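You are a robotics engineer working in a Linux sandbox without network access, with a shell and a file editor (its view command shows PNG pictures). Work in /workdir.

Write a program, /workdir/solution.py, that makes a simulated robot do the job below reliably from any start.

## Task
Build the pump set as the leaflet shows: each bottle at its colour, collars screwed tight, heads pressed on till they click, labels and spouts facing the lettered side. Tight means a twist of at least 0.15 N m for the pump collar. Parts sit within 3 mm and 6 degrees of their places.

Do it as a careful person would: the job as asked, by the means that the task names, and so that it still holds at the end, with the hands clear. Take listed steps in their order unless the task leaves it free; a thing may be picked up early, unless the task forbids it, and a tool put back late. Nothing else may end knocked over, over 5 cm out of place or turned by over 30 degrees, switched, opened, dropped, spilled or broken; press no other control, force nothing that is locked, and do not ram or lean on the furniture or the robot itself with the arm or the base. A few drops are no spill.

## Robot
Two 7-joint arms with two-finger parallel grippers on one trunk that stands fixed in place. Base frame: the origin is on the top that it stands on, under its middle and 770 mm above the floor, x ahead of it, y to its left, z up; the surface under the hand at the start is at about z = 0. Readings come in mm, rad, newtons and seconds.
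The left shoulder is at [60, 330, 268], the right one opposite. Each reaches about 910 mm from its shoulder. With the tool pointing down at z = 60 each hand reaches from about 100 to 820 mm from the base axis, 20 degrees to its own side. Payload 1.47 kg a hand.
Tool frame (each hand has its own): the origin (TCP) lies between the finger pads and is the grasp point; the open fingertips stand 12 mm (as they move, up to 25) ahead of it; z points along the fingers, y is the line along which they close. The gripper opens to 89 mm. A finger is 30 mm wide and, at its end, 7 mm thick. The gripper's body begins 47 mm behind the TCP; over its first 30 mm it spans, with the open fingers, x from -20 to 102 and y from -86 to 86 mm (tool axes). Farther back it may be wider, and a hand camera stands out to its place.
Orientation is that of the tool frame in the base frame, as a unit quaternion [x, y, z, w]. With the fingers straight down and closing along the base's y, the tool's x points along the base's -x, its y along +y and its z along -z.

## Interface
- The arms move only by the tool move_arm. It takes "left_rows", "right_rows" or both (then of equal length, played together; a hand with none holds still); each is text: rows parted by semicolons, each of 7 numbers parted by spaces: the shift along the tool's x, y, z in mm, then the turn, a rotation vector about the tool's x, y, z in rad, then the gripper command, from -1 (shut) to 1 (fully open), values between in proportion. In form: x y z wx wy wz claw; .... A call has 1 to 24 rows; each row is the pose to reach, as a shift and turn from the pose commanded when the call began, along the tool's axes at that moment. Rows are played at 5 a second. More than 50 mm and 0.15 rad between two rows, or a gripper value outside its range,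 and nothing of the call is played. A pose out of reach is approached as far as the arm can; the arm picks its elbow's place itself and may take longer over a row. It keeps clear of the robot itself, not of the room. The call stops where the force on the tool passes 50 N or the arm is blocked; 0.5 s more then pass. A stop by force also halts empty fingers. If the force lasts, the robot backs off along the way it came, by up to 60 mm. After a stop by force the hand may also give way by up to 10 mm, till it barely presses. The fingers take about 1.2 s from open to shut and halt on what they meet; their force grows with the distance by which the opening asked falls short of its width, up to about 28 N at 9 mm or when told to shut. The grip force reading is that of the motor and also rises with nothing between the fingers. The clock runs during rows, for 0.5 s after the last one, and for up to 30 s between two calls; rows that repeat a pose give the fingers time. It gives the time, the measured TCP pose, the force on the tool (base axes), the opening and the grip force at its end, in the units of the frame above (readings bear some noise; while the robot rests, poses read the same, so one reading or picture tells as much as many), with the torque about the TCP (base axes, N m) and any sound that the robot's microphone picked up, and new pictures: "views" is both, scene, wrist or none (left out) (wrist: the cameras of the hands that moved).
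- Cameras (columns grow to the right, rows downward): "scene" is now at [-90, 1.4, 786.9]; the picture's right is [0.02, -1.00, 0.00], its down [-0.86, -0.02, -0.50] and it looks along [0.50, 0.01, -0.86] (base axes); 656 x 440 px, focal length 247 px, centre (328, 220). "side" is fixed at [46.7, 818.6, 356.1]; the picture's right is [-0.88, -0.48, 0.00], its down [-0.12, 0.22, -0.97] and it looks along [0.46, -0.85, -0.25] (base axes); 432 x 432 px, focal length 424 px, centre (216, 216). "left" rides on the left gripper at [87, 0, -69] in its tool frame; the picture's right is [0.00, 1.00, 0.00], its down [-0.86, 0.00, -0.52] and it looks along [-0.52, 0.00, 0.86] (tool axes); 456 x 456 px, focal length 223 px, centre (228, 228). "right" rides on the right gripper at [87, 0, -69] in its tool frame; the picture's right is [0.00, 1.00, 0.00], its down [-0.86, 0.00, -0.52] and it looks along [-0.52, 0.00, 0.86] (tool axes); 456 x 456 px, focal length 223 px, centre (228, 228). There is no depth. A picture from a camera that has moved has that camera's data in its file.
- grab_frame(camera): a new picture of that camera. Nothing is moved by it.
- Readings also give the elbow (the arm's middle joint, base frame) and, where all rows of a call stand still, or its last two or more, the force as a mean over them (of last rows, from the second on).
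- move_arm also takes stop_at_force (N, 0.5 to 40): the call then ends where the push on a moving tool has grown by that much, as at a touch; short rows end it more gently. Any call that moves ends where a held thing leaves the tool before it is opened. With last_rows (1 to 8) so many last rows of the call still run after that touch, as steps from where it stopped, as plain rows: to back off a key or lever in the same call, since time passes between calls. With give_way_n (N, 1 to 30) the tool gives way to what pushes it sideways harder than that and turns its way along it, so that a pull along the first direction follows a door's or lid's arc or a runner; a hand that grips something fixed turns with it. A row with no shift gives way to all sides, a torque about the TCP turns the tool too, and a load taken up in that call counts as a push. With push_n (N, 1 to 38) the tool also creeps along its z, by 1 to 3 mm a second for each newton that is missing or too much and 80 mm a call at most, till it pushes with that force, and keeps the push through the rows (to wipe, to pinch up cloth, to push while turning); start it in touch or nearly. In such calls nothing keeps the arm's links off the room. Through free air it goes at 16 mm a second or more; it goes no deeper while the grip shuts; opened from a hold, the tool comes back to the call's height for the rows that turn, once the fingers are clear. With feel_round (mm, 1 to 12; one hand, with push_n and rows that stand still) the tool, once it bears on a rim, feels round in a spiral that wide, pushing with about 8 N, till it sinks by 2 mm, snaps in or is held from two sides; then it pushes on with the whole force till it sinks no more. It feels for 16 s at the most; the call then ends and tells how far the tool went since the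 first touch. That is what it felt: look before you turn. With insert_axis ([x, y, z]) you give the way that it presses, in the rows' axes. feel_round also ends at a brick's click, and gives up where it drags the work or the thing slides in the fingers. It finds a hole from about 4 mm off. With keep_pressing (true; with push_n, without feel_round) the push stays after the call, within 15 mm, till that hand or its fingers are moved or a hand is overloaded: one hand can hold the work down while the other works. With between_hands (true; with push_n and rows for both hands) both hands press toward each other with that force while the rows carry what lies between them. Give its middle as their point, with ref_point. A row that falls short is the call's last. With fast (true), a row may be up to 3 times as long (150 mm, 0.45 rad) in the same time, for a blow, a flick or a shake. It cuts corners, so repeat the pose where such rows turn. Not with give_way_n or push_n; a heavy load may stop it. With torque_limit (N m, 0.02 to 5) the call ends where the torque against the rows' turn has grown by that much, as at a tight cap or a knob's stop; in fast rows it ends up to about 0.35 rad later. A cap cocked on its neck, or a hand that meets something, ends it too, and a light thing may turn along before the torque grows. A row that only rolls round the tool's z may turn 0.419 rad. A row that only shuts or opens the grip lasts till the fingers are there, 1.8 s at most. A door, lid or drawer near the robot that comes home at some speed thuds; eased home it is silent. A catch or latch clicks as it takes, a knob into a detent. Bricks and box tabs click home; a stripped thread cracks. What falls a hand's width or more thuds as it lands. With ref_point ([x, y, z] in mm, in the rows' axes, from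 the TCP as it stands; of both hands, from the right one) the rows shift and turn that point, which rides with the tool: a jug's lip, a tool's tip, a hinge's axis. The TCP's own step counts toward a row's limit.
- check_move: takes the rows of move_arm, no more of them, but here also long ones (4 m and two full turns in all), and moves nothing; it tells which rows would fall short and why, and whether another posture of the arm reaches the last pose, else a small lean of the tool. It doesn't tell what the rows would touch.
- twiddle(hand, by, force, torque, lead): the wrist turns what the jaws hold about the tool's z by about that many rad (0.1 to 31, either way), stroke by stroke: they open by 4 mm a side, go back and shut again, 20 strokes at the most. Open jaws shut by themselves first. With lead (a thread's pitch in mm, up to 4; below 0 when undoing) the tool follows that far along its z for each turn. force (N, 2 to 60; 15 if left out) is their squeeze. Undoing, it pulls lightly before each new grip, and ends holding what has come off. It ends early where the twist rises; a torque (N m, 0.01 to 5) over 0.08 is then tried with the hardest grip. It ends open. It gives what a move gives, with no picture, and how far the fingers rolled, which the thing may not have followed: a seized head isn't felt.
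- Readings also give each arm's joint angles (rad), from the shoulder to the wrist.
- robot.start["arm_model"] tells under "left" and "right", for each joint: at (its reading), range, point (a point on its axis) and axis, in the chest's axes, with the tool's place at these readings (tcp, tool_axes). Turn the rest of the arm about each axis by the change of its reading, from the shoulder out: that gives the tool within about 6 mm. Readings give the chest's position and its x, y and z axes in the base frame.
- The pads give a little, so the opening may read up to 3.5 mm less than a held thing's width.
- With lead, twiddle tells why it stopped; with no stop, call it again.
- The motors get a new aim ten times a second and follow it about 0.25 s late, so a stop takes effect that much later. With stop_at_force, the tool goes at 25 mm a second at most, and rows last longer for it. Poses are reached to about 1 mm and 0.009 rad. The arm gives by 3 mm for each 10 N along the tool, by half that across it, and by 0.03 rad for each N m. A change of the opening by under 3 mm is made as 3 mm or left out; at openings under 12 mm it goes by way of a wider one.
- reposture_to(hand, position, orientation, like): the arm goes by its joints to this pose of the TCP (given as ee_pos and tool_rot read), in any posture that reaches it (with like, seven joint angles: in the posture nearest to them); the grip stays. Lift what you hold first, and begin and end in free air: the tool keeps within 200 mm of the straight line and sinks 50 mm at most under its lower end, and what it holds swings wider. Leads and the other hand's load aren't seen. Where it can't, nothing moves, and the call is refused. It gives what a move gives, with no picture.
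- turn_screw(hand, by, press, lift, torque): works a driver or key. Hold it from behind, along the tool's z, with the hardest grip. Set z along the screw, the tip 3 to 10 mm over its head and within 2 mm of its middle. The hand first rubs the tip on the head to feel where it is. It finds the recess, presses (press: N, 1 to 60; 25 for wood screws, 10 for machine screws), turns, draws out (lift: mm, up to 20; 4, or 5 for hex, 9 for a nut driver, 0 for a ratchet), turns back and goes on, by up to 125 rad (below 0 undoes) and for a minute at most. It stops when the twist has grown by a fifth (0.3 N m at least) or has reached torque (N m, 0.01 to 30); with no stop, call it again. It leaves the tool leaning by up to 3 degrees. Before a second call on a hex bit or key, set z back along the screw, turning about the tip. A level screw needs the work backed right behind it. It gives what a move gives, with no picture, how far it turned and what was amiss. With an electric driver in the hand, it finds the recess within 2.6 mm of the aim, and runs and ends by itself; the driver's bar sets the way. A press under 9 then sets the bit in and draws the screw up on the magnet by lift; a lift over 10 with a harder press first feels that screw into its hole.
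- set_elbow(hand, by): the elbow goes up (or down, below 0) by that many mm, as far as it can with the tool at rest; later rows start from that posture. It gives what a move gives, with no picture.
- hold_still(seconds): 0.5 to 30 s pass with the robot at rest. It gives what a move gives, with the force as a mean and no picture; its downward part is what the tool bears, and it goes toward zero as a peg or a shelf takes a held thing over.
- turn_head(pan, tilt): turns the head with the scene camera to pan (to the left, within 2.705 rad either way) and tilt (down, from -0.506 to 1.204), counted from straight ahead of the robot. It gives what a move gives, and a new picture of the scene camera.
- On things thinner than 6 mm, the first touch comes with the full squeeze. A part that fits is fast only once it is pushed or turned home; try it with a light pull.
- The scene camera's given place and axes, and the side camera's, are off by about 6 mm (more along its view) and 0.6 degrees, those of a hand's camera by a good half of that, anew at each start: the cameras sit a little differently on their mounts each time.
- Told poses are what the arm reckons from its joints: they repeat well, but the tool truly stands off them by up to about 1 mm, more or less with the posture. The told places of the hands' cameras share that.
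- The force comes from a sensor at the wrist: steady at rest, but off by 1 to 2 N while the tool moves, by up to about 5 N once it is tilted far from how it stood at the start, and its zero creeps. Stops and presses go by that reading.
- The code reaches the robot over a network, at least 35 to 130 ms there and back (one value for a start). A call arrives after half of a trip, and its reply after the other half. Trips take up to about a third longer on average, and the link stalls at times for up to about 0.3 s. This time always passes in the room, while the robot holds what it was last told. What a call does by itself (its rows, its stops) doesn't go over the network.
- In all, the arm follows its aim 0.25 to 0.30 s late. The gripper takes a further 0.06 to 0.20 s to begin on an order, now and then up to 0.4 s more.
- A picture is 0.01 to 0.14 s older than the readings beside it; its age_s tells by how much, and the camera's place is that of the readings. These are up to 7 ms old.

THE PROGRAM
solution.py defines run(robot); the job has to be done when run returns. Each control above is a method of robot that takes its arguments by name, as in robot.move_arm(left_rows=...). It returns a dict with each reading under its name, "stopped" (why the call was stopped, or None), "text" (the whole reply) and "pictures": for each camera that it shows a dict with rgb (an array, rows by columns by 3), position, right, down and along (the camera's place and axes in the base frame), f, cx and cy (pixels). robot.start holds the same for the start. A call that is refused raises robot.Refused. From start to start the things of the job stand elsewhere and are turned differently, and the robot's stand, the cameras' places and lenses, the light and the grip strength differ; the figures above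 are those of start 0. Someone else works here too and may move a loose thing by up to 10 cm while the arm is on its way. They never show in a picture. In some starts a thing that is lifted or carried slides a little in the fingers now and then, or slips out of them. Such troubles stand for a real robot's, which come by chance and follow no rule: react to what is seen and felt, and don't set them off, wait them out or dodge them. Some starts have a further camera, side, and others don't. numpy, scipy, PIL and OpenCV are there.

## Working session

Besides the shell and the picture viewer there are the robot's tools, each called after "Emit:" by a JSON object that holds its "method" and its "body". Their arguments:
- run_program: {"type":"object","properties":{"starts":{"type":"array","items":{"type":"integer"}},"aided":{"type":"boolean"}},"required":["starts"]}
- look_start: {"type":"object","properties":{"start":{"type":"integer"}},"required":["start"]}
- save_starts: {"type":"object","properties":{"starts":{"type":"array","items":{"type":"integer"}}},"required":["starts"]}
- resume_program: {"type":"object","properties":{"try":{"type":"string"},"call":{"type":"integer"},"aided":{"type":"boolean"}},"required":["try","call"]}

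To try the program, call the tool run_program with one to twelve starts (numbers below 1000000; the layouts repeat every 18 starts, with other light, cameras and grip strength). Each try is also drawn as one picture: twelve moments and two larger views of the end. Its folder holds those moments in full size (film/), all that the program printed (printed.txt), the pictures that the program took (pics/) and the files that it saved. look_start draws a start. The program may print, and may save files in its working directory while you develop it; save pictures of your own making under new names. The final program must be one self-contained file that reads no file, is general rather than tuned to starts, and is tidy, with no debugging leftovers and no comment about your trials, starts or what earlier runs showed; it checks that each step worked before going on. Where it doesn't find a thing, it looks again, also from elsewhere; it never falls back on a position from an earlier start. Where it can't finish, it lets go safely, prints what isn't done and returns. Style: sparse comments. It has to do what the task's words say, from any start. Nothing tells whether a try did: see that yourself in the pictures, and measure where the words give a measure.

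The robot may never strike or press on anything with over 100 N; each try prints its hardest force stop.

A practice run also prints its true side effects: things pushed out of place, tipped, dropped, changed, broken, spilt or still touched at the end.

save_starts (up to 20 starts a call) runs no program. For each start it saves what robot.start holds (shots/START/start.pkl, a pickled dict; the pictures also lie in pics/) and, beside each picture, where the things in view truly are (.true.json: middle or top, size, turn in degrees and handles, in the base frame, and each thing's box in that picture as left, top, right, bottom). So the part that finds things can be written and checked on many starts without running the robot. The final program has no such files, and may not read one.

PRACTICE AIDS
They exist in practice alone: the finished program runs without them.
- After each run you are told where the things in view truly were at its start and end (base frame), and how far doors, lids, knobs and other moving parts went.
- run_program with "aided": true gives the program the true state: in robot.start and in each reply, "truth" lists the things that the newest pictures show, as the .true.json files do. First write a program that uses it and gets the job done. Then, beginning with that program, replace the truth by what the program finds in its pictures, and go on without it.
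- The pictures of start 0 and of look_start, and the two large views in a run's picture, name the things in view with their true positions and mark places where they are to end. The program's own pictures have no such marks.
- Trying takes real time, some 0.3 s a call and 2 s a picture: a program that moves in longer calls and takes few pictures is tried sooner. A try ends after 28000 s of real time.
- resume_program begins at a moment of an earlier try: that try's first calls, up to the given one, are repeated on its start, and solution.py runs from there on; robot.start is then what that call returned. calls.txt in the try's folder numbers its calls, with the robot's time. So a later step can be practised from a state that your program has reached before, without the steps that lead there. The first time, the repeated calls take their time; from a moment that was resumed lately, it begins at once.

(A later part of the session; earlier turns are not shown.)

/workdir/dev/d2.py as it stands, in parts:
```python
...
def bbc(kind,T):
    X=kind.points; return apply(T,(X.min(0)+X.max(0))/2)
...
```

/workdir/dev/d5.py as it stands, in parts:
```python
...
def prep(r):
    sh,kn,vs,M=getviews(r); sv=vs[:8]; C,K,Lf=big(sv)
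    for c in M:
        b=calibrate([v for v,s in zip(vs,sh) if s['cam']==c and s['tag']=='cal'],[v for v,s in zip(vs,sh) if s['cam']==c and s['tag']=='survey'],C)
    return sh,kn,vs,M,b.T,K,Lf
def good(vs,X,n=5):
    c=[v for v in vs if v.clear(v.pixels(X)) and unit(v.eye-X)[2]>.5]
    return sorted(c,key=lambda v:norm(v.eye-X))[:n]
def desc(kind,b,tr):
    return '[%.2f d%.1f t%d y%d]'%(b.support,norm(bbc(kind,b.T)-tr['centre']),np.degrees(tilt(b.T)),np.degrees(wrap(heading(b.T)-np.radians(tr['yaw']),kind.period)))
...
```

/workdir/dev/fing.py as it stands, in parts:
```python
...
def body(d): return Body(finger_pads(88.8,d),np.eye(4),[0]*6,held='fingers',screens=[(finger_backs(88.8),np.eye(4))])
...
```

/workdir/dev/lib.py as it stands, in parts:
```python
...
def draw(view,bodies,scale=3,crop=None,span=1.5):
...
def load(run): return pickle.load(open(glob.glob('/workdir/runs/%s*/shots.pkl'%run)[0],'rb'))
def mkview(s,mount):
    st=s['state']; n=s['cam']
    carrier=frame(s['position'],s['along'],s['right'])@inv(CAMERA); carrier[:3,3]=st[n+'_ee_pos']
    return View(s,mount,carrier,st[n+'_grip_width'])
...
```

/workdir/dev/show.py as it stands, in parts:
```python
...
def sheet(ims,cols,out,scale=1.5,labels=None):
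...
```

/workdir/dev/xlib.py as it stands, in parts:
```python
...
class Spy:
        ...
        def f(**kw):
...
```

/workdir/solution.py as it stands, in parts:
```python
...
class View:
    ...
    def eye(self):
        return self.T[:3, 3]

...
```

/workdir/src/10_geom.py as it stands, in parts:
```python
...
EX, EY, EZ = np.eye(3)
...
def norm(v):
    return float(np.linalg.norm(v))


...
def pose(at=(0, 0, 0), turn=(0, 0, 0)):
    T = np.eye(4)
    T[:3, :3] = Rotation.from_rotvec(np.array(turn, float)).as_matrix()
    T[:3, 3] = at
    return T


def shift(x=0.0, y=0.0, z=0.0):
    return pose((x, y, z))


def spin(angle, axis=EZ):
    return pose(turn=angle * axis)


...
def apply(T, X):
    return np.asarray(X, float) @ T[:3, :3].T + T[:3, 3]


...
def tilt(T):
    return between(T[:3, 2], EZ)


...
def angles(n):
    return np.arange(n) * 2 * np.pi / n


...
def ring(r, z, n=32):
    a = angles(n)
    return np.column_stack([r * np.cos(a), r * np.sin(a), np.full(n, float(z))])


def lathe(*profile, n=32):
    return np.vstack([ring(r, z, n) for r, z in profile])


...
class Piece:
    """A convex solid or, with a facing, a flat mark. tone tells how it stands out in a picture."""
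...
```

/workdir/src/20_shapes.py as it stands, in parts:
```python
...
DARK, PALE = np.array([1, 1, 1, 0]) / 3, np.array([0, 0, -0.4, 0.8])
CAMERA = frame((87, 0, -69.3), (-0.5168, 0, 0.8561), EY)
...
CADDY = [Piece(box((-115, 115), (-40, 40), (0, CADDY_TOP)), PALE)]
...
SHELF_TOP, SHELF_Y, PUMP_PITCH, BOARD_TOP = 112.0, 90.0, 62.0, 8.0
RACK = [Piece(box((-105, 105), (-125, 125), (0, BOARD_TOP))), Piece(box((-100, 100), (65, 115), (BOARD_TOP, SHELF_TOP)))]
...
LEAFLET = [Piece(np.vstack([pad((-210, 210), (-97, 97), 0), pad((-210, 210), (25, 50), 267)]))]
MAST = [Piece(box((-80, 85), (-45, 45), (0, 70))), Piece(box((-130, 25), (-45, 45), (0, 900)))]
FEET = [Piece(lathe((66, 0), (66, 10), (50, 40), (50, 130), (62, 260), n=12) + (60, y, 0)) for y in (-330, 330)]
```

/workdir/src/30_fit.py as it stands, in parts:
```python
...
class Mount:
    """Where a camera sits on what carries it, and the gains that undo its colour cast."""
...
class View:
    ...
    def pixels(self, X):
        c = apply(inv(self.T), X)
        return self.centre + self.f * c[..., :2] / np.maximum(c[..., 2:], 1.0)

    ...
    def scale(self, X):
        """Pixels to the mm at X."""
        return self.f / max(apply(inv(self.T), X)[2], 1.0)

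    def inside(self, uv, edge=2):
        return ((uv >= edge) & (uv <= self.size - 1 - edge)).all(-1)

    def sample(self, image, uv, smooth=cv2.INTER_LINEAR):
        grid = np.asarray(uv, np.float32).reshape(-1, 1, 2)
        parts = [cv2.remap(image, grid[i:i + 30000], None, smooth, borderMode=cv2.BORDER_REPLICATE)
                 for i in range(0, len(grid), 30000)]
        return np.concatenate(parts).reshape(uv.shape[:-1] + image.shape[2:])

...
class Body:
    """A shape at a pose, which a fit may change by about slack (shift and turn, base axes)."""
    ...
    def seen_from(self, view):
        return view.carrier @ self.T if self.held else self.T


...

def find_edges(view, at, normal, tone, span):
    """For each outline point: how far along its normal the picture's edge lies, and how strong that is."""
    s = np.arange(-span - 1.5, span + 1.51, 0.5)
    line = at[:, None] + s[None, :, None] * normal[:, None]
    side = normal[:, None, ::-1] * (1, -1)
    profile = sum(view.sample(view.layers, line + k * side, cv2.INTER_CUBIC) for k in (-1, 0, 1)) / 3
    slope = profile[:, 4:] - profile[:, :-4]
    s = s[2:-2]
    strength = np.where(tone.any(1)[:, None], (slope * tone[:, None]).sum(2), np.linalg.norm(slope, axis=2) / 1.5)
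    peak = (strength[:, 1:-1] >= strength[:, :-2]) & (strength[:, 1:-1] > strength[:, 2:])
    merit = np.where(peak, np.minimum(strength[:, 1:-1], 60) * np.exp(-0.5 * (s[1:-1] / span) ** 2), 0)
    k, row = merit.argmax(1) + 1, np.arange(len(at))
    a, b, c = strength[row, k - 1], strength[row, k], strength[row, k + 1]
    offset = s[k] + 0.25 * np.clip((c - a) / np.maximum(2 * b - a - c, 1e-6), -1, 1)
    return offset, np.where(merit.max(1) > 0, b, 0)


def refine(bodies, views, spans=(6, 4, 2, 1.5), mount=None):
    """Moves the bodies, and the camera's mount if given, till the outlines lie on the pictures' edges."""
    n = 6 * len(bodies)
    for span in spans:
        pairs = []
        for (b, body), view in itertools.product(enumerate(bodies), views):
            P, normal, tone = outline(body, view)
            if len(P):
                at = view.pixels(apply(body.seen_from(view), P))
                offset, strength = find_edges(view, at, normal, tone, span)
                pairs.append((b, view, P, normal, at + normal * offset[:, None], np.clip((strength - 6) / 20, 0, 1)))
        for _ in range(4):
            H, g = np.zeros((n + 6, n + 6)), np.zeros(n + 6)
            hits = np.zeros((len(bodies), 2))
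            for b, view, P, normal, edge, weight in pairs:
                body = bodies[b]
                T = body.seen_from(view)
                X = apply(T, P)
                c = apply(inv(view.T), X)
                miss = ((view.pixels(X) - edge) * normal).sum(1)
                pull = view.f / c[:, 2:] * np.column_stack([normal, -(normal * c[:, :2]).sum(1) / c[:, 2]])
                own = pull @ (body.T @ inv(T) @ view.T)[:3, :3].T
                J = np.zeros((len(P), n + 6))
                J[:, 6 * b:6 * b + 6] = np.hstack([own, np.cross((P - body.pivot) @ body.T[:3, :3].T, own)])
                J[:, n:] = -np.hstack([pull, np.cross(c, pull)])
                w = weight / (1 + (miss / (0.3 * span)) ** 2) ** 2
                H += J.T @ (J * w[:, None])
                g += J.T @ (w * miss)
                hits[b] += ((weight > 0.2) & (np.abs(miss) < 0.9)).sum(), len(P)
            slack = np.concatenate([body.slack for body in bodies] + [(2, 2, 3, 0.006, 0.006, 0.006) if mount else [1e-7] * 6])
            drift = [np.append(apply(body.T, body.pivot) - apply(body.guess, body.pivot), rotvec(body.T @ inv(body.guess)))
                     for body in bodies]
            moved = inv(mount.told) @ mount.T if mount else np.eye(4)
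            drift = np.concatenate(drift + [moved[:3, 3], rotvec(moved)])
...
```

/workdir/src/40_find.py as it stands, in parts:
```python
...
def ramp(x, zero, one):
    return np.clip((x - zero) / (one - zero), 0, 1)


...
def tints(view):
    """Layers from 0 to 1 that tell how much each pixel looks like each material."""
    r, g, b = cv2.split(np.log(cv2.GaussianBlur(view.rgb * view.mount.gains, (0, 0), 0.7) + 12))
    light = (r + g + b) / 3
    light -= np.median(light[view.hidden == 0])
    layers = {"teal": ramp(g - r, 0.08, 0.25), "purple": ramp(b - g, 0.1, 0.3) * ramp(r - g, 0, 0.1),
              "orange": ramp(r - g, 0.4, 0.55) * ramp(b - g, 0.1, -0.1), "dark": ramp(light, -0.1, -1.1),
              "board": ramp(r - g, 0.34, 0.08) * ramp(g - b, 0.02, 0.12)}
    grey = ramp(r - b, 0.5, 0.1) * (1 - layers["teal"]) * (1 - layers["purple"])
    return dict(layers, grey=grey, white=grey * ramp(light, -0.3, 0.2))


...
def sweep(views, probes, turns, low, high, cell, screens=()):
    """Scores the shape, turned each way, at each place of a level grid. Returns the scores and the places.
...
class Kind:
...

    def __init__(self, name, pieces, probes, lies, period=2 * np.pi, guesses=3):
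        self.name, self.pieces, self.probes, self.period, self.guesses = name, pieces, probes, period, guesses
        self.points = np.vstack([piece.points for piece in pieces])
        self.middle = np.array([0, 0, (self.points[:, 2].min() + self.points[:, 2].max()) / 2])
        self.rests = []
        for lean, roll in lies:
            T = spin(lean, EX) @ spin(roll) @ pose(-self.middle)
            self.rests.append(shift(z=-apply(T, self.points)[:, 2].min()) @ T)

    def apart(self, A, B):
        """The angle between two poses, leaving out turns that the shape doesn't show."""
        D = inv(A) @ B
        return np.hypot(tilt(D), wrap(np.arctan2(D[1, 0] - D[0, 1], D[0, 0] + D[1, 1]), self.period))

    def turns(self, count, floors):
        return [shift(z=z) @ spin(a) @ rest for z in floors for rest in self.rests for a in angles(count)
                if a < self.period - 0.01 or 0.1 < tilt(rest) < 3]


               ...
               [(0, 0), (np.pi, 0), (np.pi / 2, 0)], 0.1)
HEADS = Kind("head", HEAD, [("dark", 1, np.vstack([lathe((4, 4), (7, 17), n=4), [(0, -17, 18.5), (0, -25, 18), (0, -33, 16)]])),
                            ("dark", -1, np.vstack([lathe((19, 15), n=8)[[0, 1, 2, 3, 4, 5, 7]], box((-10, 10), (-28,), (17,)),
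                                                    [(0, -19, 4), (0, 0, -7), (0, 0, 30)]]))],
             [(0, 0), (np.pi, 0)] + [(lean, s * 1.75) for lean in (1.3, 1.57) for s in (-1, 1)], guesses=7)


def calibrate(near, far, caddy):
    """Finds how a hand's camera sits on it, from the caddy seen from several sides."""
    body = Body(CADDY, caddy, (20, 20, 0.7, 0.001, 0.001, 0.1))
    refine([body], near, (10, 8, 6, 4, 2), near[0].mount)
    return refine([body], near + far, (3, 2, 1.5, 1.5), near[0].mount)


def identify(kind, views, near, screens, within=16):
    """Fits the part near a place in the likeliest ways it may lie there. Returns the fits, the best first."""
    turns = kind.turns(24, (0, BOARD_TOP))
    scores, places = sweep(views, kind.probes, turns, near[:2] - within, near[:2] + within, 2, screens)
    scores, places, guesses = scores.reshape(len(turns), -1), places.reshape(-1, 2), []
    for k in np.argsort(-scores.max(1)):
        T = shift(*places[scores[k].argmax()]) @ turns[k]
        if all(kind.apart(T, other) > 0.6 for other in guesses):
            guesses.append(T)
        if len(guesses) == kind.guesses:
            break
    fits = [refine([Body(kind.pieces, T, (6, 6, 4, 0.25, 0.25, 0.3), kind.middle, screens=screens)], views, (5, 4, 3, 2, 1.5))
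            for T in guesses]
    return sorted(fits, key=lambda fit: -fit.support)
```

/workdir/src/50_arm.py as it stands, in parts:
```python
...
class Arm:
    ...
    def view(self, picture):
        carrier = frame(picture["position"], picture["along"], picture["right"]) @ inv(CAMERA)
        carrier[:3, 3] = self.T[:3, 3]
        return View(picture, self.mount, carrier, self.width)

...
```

View /workdir/dev/a.png

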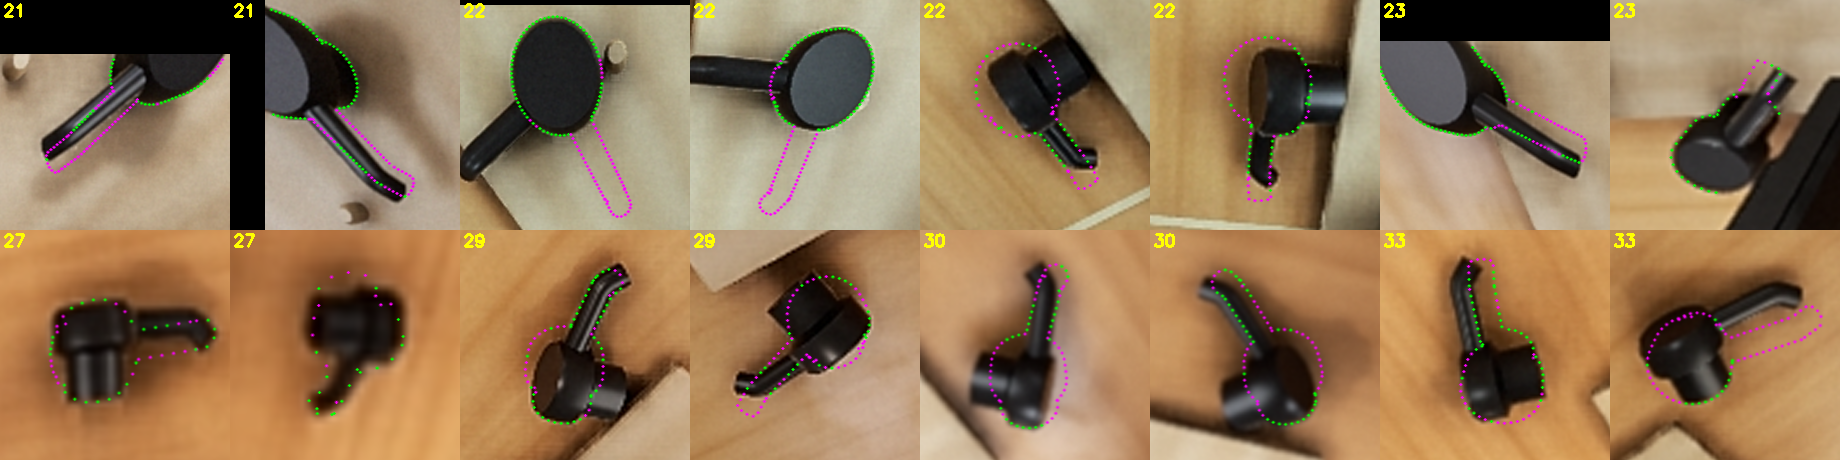

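```bash
cd /workdir && python3 - <<'E'
s=open('src/40_find.py').read()
a=s.index('def identify(')
s=s[:a]+'''def identify(kind, views, near, screens, within=16):
    """Fits the part near a place in each way that it may lie there. Returns the fits, the best first."""
    fits = []
    for rest in kind.rests:
        turns = kind.turns(24, (0, BOARD_TOP), [rest])
        scores, places = sweep(views, kind.probes, turns, near[:2] - within, near[:2] + within, 2, screens)
        scores, places, guesses = scores.reshape(len(turns), -1), places.reshape(-1, 2), []
        for k in np.argsort(-scores.max(1)):
            if len(guesses) < 2 and all(kind.apart(turns[k], other) > 0.6 for other in guesses):
                guesses.append(shift(*places[scores[k].argmax()]) @ turns[k])
        fits += [Body(kind.pieces, T, (6, 6, 4, 0.25, 0.25, 0.3), kind.middle, screens=screens) for T in guesses]
    for spans, keep in (((4, 3, 2, 1), 4), ((2, 1, 0, 0), 4)):
        fits = sorted((refine([fit], views, spans) for fit in fits), key=lambda fit: -fit.support)[:keep]
    return fits
'''
s=s.replace('''    def turns(self, count, floors):
        return [shift(z=z) @ spin(a) @ rest for z in floors for rest in self.rests for a in angles(count)''','''    def turns(self, count, floors, rests=None):
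        return [shift(z=z) @ spin(a) @ rest for z in floors for rest in rests or self.rests for a in angles(count)''')
s=s.replace("s * 1.75","s * 1.34").replace(", guesses=7","").replace(", guesses=3","").replace("self.period, self.guesses = name, pieces, probes, period, guesses","self.period = name, pieces, probes, period")
s=s.replace("(10, 8, 6, 4, 2), near[0].mount","(10, 8, 6, 4, 2), near[0].mount").replace("(3, 2, 1.5, 1.5), near","(3, 2, 0, 0), near")
open('src/40_find.py','w').write(s)
s=open('src/30_fit.py').read()
s=s.replace('np.minimum(strength[:, 1:-1], 60)','np.minimum(strength[:, 1:-1], 40 * span)')
s=s.replace('''def refine(bodies, views, spans=(6, 4, 2, 1.5), mount=None):
    """Moves the bodies, and the camera's mount if given, till the outlines lie on the pictures' edges."""
    n = 6 * len(bodies)
    for span in spans:
''','''def refine(bodies, views, spans=(3, 2, 1, 0), mount=None):
    """Moves the bodies, and the camera's mount if given, till the outlines lie on the pictures' edges.

    spans tells, round by round, within how many mm the edges are sought.
    """
    n = 6 * len(bodies)
    for within in spans:
''')
s=s.replace('''                at = view.pixels(apply(body.seen_from(view), P))
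                offset, strength = find_edges(view, at, normal, tone, span)
                pairs.append((b, view, P, normal, at + normal * offset[:, None], np.clip((strength - 6) / 20, 0, 1)))''','''                X = apply(body.seen_from(view), P)
                at, span = view.pixels(X), np.clip(round(2 * within * view.scale(X.mean(0))) / 2, 1.5, 14)
                offset, strength = find_edges(view, at, normal, tone, span)
                pairs.append((b, view, P, normal, at + normal * offset[:, None], np.clip((strength - 6) / 20, 0, 1), span))''')
s=s.replace("for b, view, P, normal, edge, weight in pairs:","for b, view, P, normal, edge, weight, span in pairs:")
open('src/30_fit.py','w').write(s)
E
cd dev && python3 d5.py h survey,cal,close; echo; python3 d5.py h survey | grep BAD
```

```text
18 BAD [ 264 -353   11] 180 5 [0.66 d8.4 t53 y173] [0.55 d2.6 t170 y-5] 0.9s
19     [ 202 -188   11] 180 5 [0.94 d0.7 t179 y0] [0.49 d3.7 t9 y-175] 1.0s
20     [ 134 -119   11] 180 5 [0.90 d0.8 t178 y0] [0.39 d4.9 t4 y177] 1.0s
22     [ 240 -258    8] 75 5 [0.86 d1.1 t75 y-2] [0.44 d8.6 t168 y-135] 1.0s
25     [201 -47  11] 180 5 [0.82 d1.6 t178 y0] [0.39 d4.7 t6 y-177] 1.1s
25 BAD [ 212 -322   19] 0 3 [0.87 d2.0 t9 y0] [0.59 d3.7 t173 y-178] 0.6s
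27     [ 270 -148   11] 180 5 [0.85 d0.9 t177 y0] [0.57 d4.0 t5 y-179] 1.1s
27     [ 263 -452    9] 90 4 [0.91 d1.6 t88 y-8] [0.51 d7.3 t66 y-105] 0.8s
28     [ 196 -335   11] 180 3 [0.94 d1.4 t177 y1] [0.47 d4.5 t78 y140] 0.6s
29     [ 236 -115    8] 75 5 [0.93 d0.8 t75 y0] [0.42 d4.8 t59 y-60] 1.1s
30 BAD [ 254 -337    8] 75 5 [0.41 d6.0 t179 y-143] [0.35 d3.3 t84 y-9] 1.0s
32 BAD [ 213 -251   10] 24 5 [0.67 d0.8 t21 y-1] [0.40 d4.3 t101 y134] 0.9s
33     [226 -59   9] 90 5 [0.89 d0.8 t90 y3] [0.34 d5.7 t175 y98] 1.0s

25 BAD [ 212 -322   19] 0 3 [0.87 d2.0 t9 y0] [0.59 d3.7 t173 y-178] 0.6s
30 BAD [ 254 -337    8] 75 4 [0.67 d2.6 t89 y-50] [0.45 d7.5 t178 y-145] 0.8s
32 BAD [ 213 -251   10] 24 5 [0.54 d2.9 t6 y-20] [0.51 d2.8 t93 y94] 0.9s
```

```bash
cd /workdir/dev && cat > v3.py <<'E'
from d5 import *
ims=[];labels=[]
for k,X in ((0,(264,-353,11)),(12,(254,-337,8)),(14,(213,-251,10))):
    sh,kn,vs,M,C,K,Lf=prep(RUNS[k]); X=np.array(X,float)
    scr=[(RACK[1:2],K),(MAST+FEET,np.eye(4)),(LEAFLET,Lf),(CADDY[:1],C)]
    g=good(vs,X); f=identify(HEADS,g,X+(3,-3,0),scr,20)
    for v in g:
        c=70*v.scale(X); ims.append(cv2.resize(draw(v,f[:1],230/c,c),(230,230))); labels.append(k)
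    for v in g[:3]:
        c=70*v.scale(X); u=mkview(sh[vs.index(v)],v.mount); u.rgb=np.dstack([tints(v)['dark']*255]*3); ims.append(cv2.resize(draw(u,f[:1],230/c,c),(230,230))); labels.append(k)
sheet(ims,8,'a.png',1,labels)
E
python3 v3.py
```

```text
(no output)
```

View /workdir/dev/a.png

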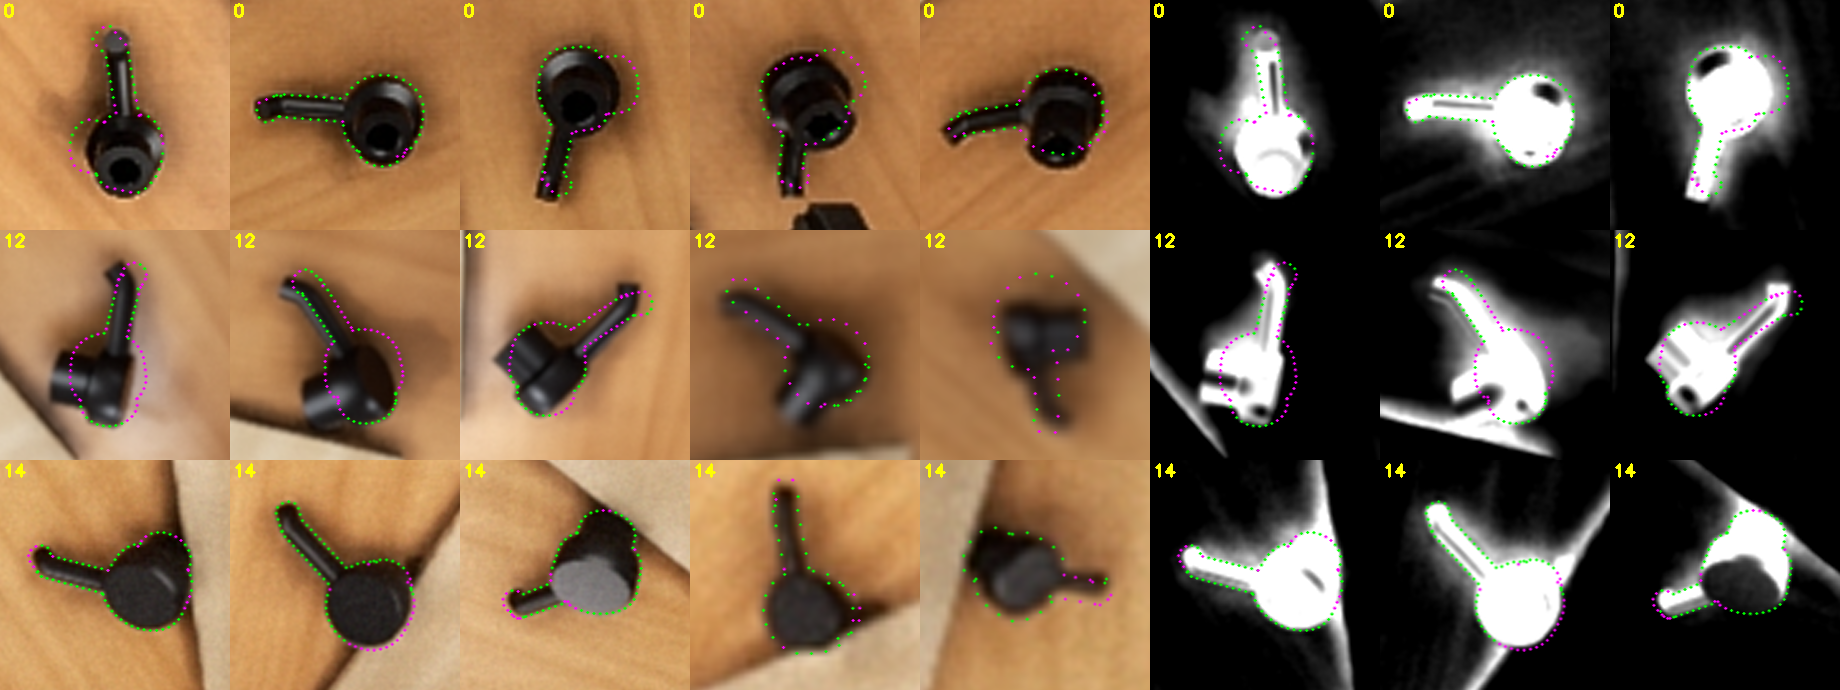

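```bash
cd /workdir && python3 - <<'E'
s=open('src/30_fit.py').read()
a=s.index('def find_edges('); b=s.index('def refine(')
s=s[:a]+'''def find_edges(view, at, normal, tone, span):
    """For each outline point: how far along its normal the picture's edge lies, and how strong that is."""
    wide = max(3, int(1.2 * span))
    s = np.arange(-2 * span - wide - 1, 2 * span + wide + 1.1) / 2
    line = at[:, None] + s[None, :, None] * normal[:, None]
    side = normal[:, None, ::-1] * (1, -1)
    profile = sum(view.sample(view.layers, line + k * side, cv2.INTER_CUBIC) for k in (-1, 0, 1)) / 3
    n = len(s) - 2 * wide
    slope = sum(profile[:, wide + k:][:, :n] - profile[:, wide - k:][:, :n] for k in range(1, wide + 1)) / wide
    s = s[wide:-wide]
'''+s[s.index('    strength = np.where(tone.any(1)'):]
open('src/30_fit.py','w').write(s)
s=open('src/40_find.py').read()
s=s.replace('''    r, g, b = cv2.split(np.log(cv2.GaussianBlur(view.rgb * view.mount.gains, (0, 0), 0.7) + 12))
    light = (r + g + b) / 3
    light -= np.median(light[view.hidden == 0])
''','''    rgb = cv2.GaussianBlur(view.rgb * view.mount.gains, (0, 0), 0.7)
    rgb *= 150 / np.median(rgb.mean(2)[view.hidden == 0])
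    r, g, b = cv2.split(np.log(rgb + 12))
    light = (r + g + b) / 3 - np.log(162)
''')
s=s.replace('''    grey = ramp(r - b, 0.5, 0.1) * (1 - layers["teal"]) * (1 - layers["purple"])
    return dict(layers, grey=grey, white=grey * ramp(light, -0.3, 0.2))''','''    plain = (1 - layers["teal"]) * (1 - layers["purple"])
    grey = plain * ramp(r - b, 0.5, 0.1)
    black = plain * ramp(rgb[..., 0] - 0.6 * rgb[..., 2], 80, 35)
    return dict(layers, grey=grey, white=grey * ramp(light, -0.3, 0.2), black=black)''')
a=s.index('HEADS = Kind'); b=s.index('def calibrate')
s=s[:a]+s[a:b].replace('"dark"','"black"')+s[b:]
open('src/40_find.py','w').write(s)
E
cd dev && python3 d5.py h survey,cal,close; echo; python3 d5.py h survey | grep BAD
```

```text
18 BAD [ 264 -353   11] 180 5 [0.49 d2.9 t170 y-6] [0.46 d6.4 t76 y154] 1.1s
19     [ 202 -188   11] 180 5 [0.93 d0.7 t179 y0] [0.41 d2.7 t68 y163] 1.0s
20     [ 134 -119   11] 180 5 [0.90 d0.8 t178 y0] [0.54 d26.8 t176 y-163] 1.0s
22     [ 240 -258    8] 75 5 [0.85 d1.1 t75 y-2] [0.34 d2.7 t12 y26] 1.0s
25     [201 -47  11] 180 5 [0.82 d1.6 t178 y0] [0.38 d4.6 t6 y-177] 1.2s
27     [ 270 -148   11] 180 5 [0.88 d0.8 t177 y0] [0.44 d4.7 t3 y-172] 1.2s
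27     [ 263 -452    9] 90 4 [0.91 d1.5 t89 y-4] [0.47 d8.4 t72 y-100] 0.8s
28     [ 196 -335   11] 180 3 [0.93 d1.5 t177 y1] [0.57 d28.1 t176 y155] 0.6s
29     [ 236 -115    8] 75 5 [0.92 d0.7 t75 y0] [0.38 d6.0 t170 y154] 1.2s
30     [ 254 -337    8] 75 5 [0.76 d1.1 t75 y0] [0.35 d5.4 t166 y-141] 1.0s
32 BAD [ 213 -251   10] 24 5 [0.52 d7.0 t161 y169] [0.42 d3.7 t100 y131] 1.0s
33     [226 -59   9] 90 5 [0.88 d0.9 t91 y5] [0.49 d1.7 t21 y-82] 1.1s

32 BAD [ 213 -251   10] 24 5 [0.51 d3.9 t86 y59] [0.45 d8.2 t175 y178] 0.8s
```

```bash
cd /workdir/dev && cat > v4.py <<'E'
from d5 import *
for k,X,ri in ((0,(264,-353,11),1),(14,(213,-251,10),0)):
    sh,kn,vs,M,C,K,Lf=prep(RUNS[k]); X=np.array(X,float); tr=[t for t in kn if norm(np.array(t['centre'])-X)<3][0]
    scr=[(RACK[1:2],K),(MAST+FEET,np.eye(4)),(LEAFLET,Lf),(CADDY[:1],C)]
    g=good(vs,X); kind=HEADS; near=X+(3,-3,0)
    turns = kind.turns(24, (0, BOARD_TOP), [kind.rests[ri]])
    scores, places = sweep(g, kind.probes, turns, near[:2] - 20, near[:2] + 20, 2, scr)
    scores, places = scores.reshape(len(turns), -1), places.reshape(-1, 2)
    for k in np.argsort(-scores.max(1))[:4]:
        T=shift(*places[scores[k].argmax()]) @ turns[k]
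        b=Body(kind.pieces, T, (6, 6, 4, 0.25, 0.25, 0.3), kind.middle, screens=scr)
        line='%.2f %s'%(scores[k].max(),(bbc(kind,T)-X).round())+desc(kind,b,tr)
        for sp in (4,4,3,2,1,0): refine([b],g,(sp,)); line+=desc(kind,b,tr)
        print(line)
E
python3 v4.py
```

```text
0.80 [-1. -3.  0.][0.00 d3.3 t180 y-11][0.46 d3.6 t173 y-8][0.49 d3.5 t170 y-8][0.53 d3.5 t168 y-7][0.53 d3.2 t167 y-6][0.53 d2.8 t170 y-5][0.57 d2.3 t172 y-4]
0.74 [-1. -0.  0.][0.00 d1.1 t180 y4][0.85 d1.1 t178 y0][0.89 d1.1 t178 y0][0.91 d1.1 t179 y0][0.91 d1.1 t179 y0][0.90 d1.2 t179 y0][0.90 d1.2 t179 y0]
0.69 [1. 2. 8.][0.00 d8.7 t180 y4][0.59 d2.8 t176 y0][0.87 d1.2 t178 y0][0.91 d1.2 t179 y0][0.92 d1.2 t178 y0][0.91 d1.3 t178 y0][0.91 d1.3 t179 y0]
0.67 [1. 1. 8.][0.00 d8.5 t180 y-11][0.32 d5.6 t175 y-4][0.80 d1.6 t179 y0][0.90 d1.2 t179 y0][0.91 d1.2 t178 y0][0.91 d1.3 t179 y0][0.91 d1.3 t179 y0]
0.75 [3. 3. 9.][0.00 d10.3 t0 y-19][0.30 d7.0 t6 y-15][0.34 d3.4 t10 y-12][0.37 d1.6 t14 y-9][0.49 d0.7 t17 y-4][0.70 d0.5 t21 y-1][0.84 d0.8 t23 y0]
0.73 [ 1. -3.  1.][0.00 d3.7 t0 y-19][0.37 d4.4 t5 y-12][0.56 d4.5 t13 y-6][0.69 d2.0 t21 y-1][0.85 d1.1 t23 y0][0.89 d1.2 t23 y0][0.88 d1.2 t23 y0]
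0.71 [1. 4. 9.][0.00 d10.2 t0 y-4][0.29 d5.3 t9 y-4][0.53 d0.8 t17 y-2][0.84 d0.9 t23 y0][0.89 d0.9 t24 y0][0.89 d0.9 t24 y0][0.89 d1.0 t24 y0]
0.70 [ 1. -0.  1.][0.00 d1.7 t0 y-4][0.38 d2.7 t9 y-4][0.62 d2.4 t19 y-1][0.85 d1.1 t23 y0][0.89 d1.0 t24 y0][0.90 d1.1 t24 y0][0.89 d1.2 t24 y0]
```

```bash
cd /workdir && python3 - <<'E'
s=open('src/40_find.py').read()
a=s.index('def identify(')
s=s[:a]+'''def identify(kind, views, near, screens, within=16):
    """Fits the part near a place in each way that it may lie there. Returns the fits, the best first."""
    fits = []
    for rest in kind.rests:
        turns = kind.turns(36, (0, BOARD_TOP), [rest])
        scores, places = sweep(views, kind.probes, turns, near[:2] - within, near[:2] + within, 2, screens)
        scores, places = scores.reshape(len(turns), -1), places.reshape(-1, 2)
        fits += [Body(kind.pieces, shift(*places[scores[k].argmax()]) @ turns[k], (6, 6, 4, 0.25, 0.25, 0.3),
                      kind.middle, screens=screens) for k in np.argsort(-scores.max(1))[:3]]
    for spans, keep in (((4, 4, 3, 0), 6), ((3, 2, 2, 1, 0), 6)):
        fits = sorted((refine([fit], views, spans) for fit in fits), key=lambda fit: -fit.support)[:keep]
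    return fits
'''
open('src/40_find.py','w').write(s)
s=open('src/30_fit.py').read()
s=s.replace("(miss / (0.3 * span))","(miss / (0.5 * span - 0.3))")
open('src/30_fit.py','w').write(s)
E
cd dev && (python3 d5.py h survey,cal,close; echo; python3 d5.py h survey | grep BAD) & (cd dev; python3 d5.py c survey | grep BAD > c1.txt; python3 d5.py c survey,cal,close > c2.txt); wait; cd /workdir/dev; echo collars; cat c2.txt; echo; cat c1.txt
```

```text
18     [ 264 -353   11] 180 5 [0.91 d1.3 t178 y0] [0.63 d9.6 t4 y-179] 1.4s
19     [ 202 -188   11] 180 5 [0.94 d0.7 t179 y0] [0.59 d6.9 t2 y-178] 1.5s
20     [ 134 -119   11] 180 5 [0.90 d0.7 t178 y0] [0.54 d9.0 t58 y-169] 1.5s
22     [ 240 -258    8] 75 5 [0.87 d1.1 t75 y-2] [0.35 d2.9 t14 y25] 1.4s
25     [201 -47  11] 180 5 [0.83 d1.7 t178 y0] [0.44 d4.7 t49 y-176] 1.7s
27     [ 270 -148   11] 180 5 [0.87 d0.8 t177 y0] [0.56 d7.7 t56 y-166] 1.6s
27     [ 263 -452    9] 90 4 [0.91 d1.5 t88 y-4] [0.65 d3.5 t15 y-87] 1.1s
28     [ 196 -335   11] 180 3 [0.93 d1.5 t177 y1] [0.59 d4.4 t3 y-178] 0.9s
29     [ 236 -115    8] 75 5 [0.92 d0.8 t75 y0] [0.54 d5.3 t19 y-34] 1.7s
30     [ 254 -337    8] 75 5 [0.77 d1.3 t76 y-1] [0.34 d2.8 t21 y25] 1.5s
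32     [ 213 -251   10] 24 5 [0.89 d1.2 t24 y0] [0.61 d5.8 t46 y-19] 1.6s
33     [226 -59   9] 90 5 [0.88 d0.9 t91 y4]  1.7s

32 BAD [ 213 -251   10] 24 5 [0.61 d21.2 t19 y-103] [0.51 d3.6 t86 y54] 1.3s
collars
18     [335 -89  16] 26 5 [0.75 d0.8 t26 y2] [0.60 d3.6 t157 y0] 0.7s
18     [ 378 -313   16] 22 5 [0.83 d0.2 t22 y0] [0.73 d2.2 t162 y0] 0.7s
20     [290 -88  16] 23 5 [0.82 d0.9 t24 y-2] [0.65 d2.4 t161 y2] 0.7s
20 BAD [ 287 -313   16] 22 5 [0.83 d0.4 t22 y2] [0.78 d2.2 t162 y2] 0.5s
21     [ 329 -362   15] 21 5 [0.84 d1.0 t20 y0] [0.36 d5.1 t157 y-2] 0.6s
23     [ 330 -338   15] 21 5 [0.81 d0.7 t20 y2] [0.75 d1.2 t164 y-2] 0.6s
24 BAD [ 333 -197   16] 22 5 [0.81 d2.7 t160 y0] [0.80 d1.2 t22 y-1] 0.6s
24 BAD [ 305 -406   18] 0 5 [0.86 d0.9 t1 y0] [0.85 d0.5 t177 y1] 0.5s
25 BAD [ 335 -109   18] 0 5 [0.72 d1.1 t178 y0] [0.68 d0.8 t6 y0] 0.7s
25 BAD [ 285 -223   18] 0 5 [0.84 d1.0 t6 y-1] [0.78 d1.4 t176 y-1] 0.5s
25 BAD [ 289 -310   18] 0 4 [0.75 d1.8 t3 y0] [0.70 d2.2 t178 y-1] 0.4s
26 BAD [ 412 -116   18] 0 5 [0.57 d0.4 t10 y-1] [0.33 d11.8 t77 y0] 0.7s
27 BAD [ 405 -396   18] 0 4 [0.80 d0.9 t3 y0] [0.77 d2.3 t171 y0] 0.4s
28     [363 -86  15] 21 5 [0.78 d1.3 t22 y-1] [0.70 d1.2 t162 y-1] 0.6s
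30 BAD [ 367 -111   18] 0 5 [0.75 d0.9 t3 y-2] [0.74 d1.0 t176 y-1] 0.6s
31 BAD [239 -31  16] 26 5 [0.77 d0.9 t27 y0] [0.73 d1.5 t157 y1] 0.6s
32 BAD [ 360 -294   18] 0 5 [0.68 d0.4 t6 y1] [0.54 d9.4 t107 y1] 0.5s
34     [ 429 -238   16] 23 5 [0.85 d0.8 t23 y0] [0.71 d3.2 t167 y0] 0.5s

20 BAD [ 287 -313   16] 22 4 [0.75 d5.0 t169 y1] [0.73 d4.7 t16 y-2] 0.4s
21 BAD [ 337 -266   18] 0 4 [0.91 d2.2 t177 y-2] [0.89 d0.3 t4 y0] 0.4s
21 BAD [ 329 -362   15] 21 4 [0.82 d1.1 t161 y0] [0.77 d1.9 t12 y-2] 0.4s
22 BAD [ 386 -288   18] 0 4 [0.83 d1.1 t1 y-2] [0.79 d2.6 t179 y1] 0.4s
23 BAD [ 330 -338   15] 21 4 [0.79 d1.1 t12 y1] [0.76 d0.6 t163 y2] 0.4s
24 BAD [ 305 -406   18] 0 4 [0.89 d0.8 t178 y0] [0.85 d0.9 t2 y-2] 0.4s
25 BAD [ 335 -109   18] 0 5 [0.78 d1.8 t1 y0] [0.72 d1.0 t177 y-2] 0.5s
25 BAD [ 285 -223   18] 0 5 [0.84 d1.0 t6 y-1] [0.78 d1.4 t176 y-1] 0.5s
25 BAD [ 289 -310   18] 0 4 [0.75 d1.8 t3 y0] [0.70 d2.2 t178 y-1] 0.4s
26 BAD [ 412 -116   18] 0 5 [0.74 d1.6 t168 y0] [0.72 d0.6 t6 y2] 0.5s
27 BAD [ 405 -396   18] 0 4 [0.80 d0.9 t3 y0] [0.77 d2.3 t171 y0] 0.4s
30 BAD [ 367 -111   18] 0 5 [0.77 d0.6 t4 y-1] [0.76 d1.4 t176 y0] 0.5s
30 BAD [ 348 -266   18] 0 4 [0.85 d2.1 t176 y-2] [0.80 d0.9 t5 y0] 0.4s
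31 BAD [ 182 -188   18] 0 5 [0.79 d1.3 t4 y2] [0.74 d1.6 t177 y-2] 0.5s
32 BAD [ 360 -294   18] 0 4 [0.85 d2.3 t176 y0] [0.81 d0.5 t3 y1] 0.4s
32 BAD [ 335 -368   18] 0 4 [0.83 d1.2 t4 y-2] [0.80 d2.6 t176 y-2] 0.4s
33 BAD [ 355 -120   18] 0 5 [0.88 d0.3 t1 y2] [0.83 d2.7 t175 y-1] 0.5s
34 BAD [379 -45  18] 0 5 [0.87 d1.9 t175 y2] [0.84 d0.7 t0 y-2] 0.5s
34 BAD [ 429 -238   16] 23 5 [0.79 d2.6 t14 y0] [0.57 d1.8 t173 y1] 0.5s
```

```bash
cd /workdir/dev && cat > v5.py <<'E'
from d5 import *
sh=load('014_start0'); ims=[];labels=[]
for i,s in enumerate(sh):
    for t in s['truth']:
        if t['name']=='pump collar' and t['tilt']>90:
            v=mkview(s,Mount(CAMERA)); X=np.array(t['centre']); c=60*v.scale(X); p=v.pixels(X)
            if v.inside(p): 
                ims.append(cv2.resize(cv2.getRectSubPix(s['rgb'],(int(c),int(c)),tuple(p)),(230,230),interpolation=cv2.INTER_CUBIC)); labels.append('%d %d'%(i,t['tilt']))
ims=ims[:8]; labels=labels[:8]
for k,X in ((8,(412,-116,18)),(14,(360,-294,18)),(6,(333,-197,16)),(7,(335,-109,18))):
    sh,kn,vs,M,C,K,Lf=prep(RUNS[k]); X=np.array(X,float)
    scr=[(RACK[1:2],K),(MAST+FEET,np.eye(4)),(LEAFLET,Lf),(CADDY[:1],C)]
    g=good(vs,X); f=[b for b in identify(COLLARS,g,X+(3,-3,0),scr,20) if tilt(b.T)<1]
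    for v in g[:4]:
        c=60*v.scale(X); ims.append(cv2.resize(draw(v,f[:1],230/c,c),(230,230))); labels.append(k)
sheet(ims,8,'a.png',1,labels)
E
python3 v5.py
```

```text
(no output)
```

View /workdir/dev/a.png

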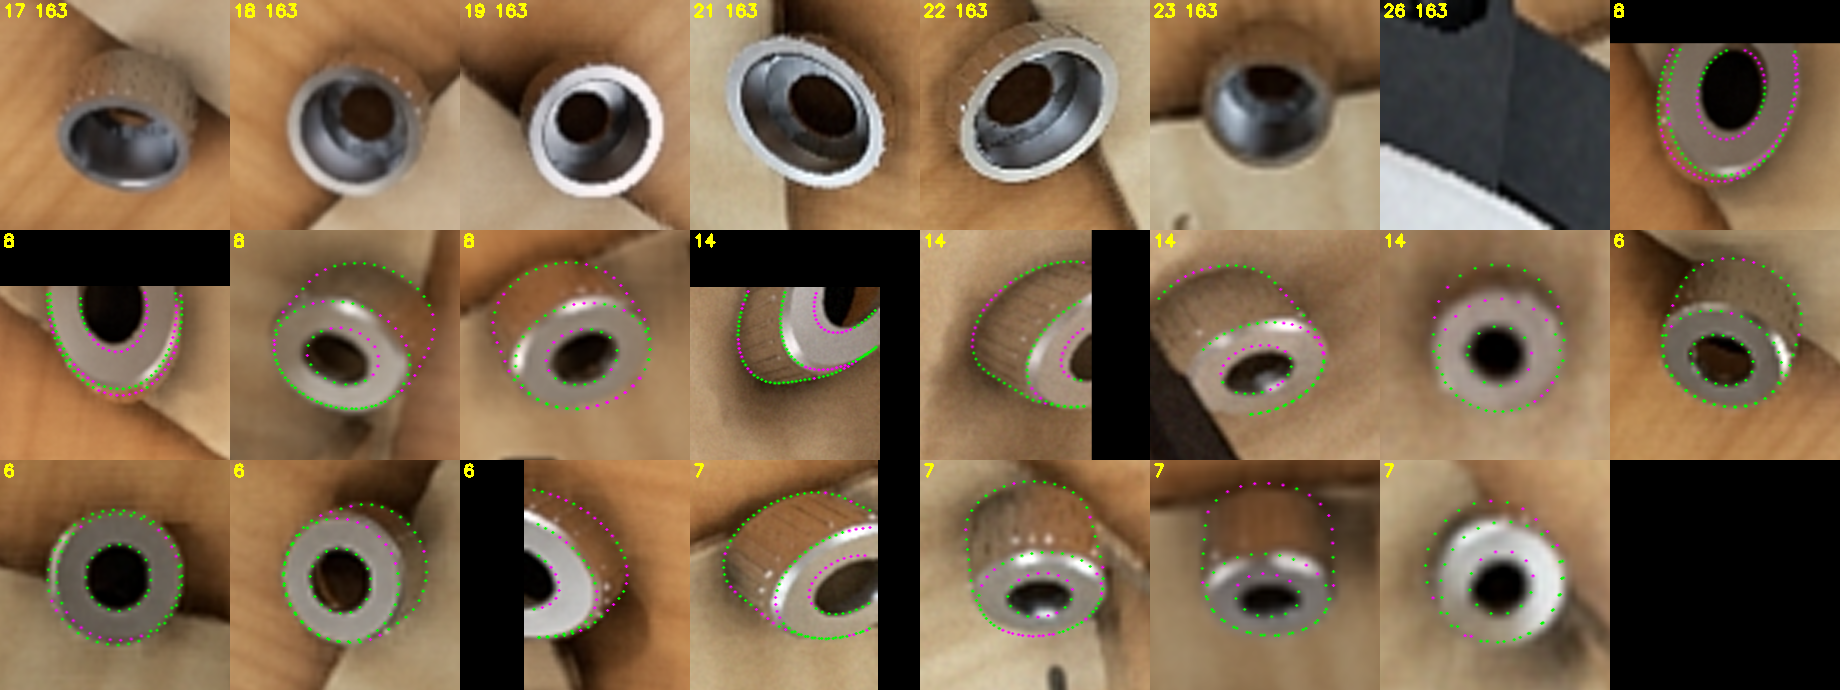

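```bash
cd /workdir/dev && cat > v6.py <<'E'
from d5 import *
data=[]
for k in (0,1,3,5,6,8,10,13,16):
    sh,kn,vs,M,C,K,Lf=prep(RUNS[k]); scr=[(RACK[1:2],K),(CADDY[:1],C)]
    for t in kn:
        if t['name']=='pump collar' and t['tilt']==0:
            X=np.array(t['centre']); g=[v for v in good(vs,X) if v.scale(X)>.9]
            if len(g)>=2: data.append((g,X,scr))
print(len(data))
def mk(p): return [Piece(lathe((p[0],0),(p[0],p[1]),(p[2],20))),Piece(ring(p[3],p[4]),DARK,EZ),Piece(ring(p[5],p[6]),None,EZ)]
def ev(p):
    P=mk(p); f=[refine([Body(P,pose(X-(0,0,10)),(3,3,2,.1,.1,0),(0,0,10),screens=scr)],g,(2,1,0)) for g,X,scr in data]
    return np.mean([b.support for b in f]),np.mean([b.T[2,3] for b in f]),np.mean([np.degrees(tilt(b.T)) for b in f])
p=np.array([16.9,15.5,15.6,7.8,20,15.8,19.5]); best=ev(p); print(ev([16.9,15.5,15.6,8.2,20,15.5,20]),best)
for it in range(2):
  for i,d in enumerate((.3,1.5,.5,.3,.5,.3,.7)):
    for s in (1,-1):
        q=p.copy(); q[i]+=s*d; e=ev(q)
        if e[0]>best[0]+.002: p,best=q,e; break
  print(p,np.round(best,3))
E
python3 v6.py
```

```text
7
(np.float64(0.8368330893232706), np.float64(7.998592182810502), np.float64(0.6897365887379011)) (np.float64(0.7789622253499432), np.float64(8.128974905202188), np.float64(1.2841356155627057))
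[17.2 14.  15.1  8.1 19.5 15.5 19.5] [0.834 8.5   1.195]
[17.2 14.  15.1  8.1 19.5 15.5 19.5] [0.834 8.5   1.195]
```

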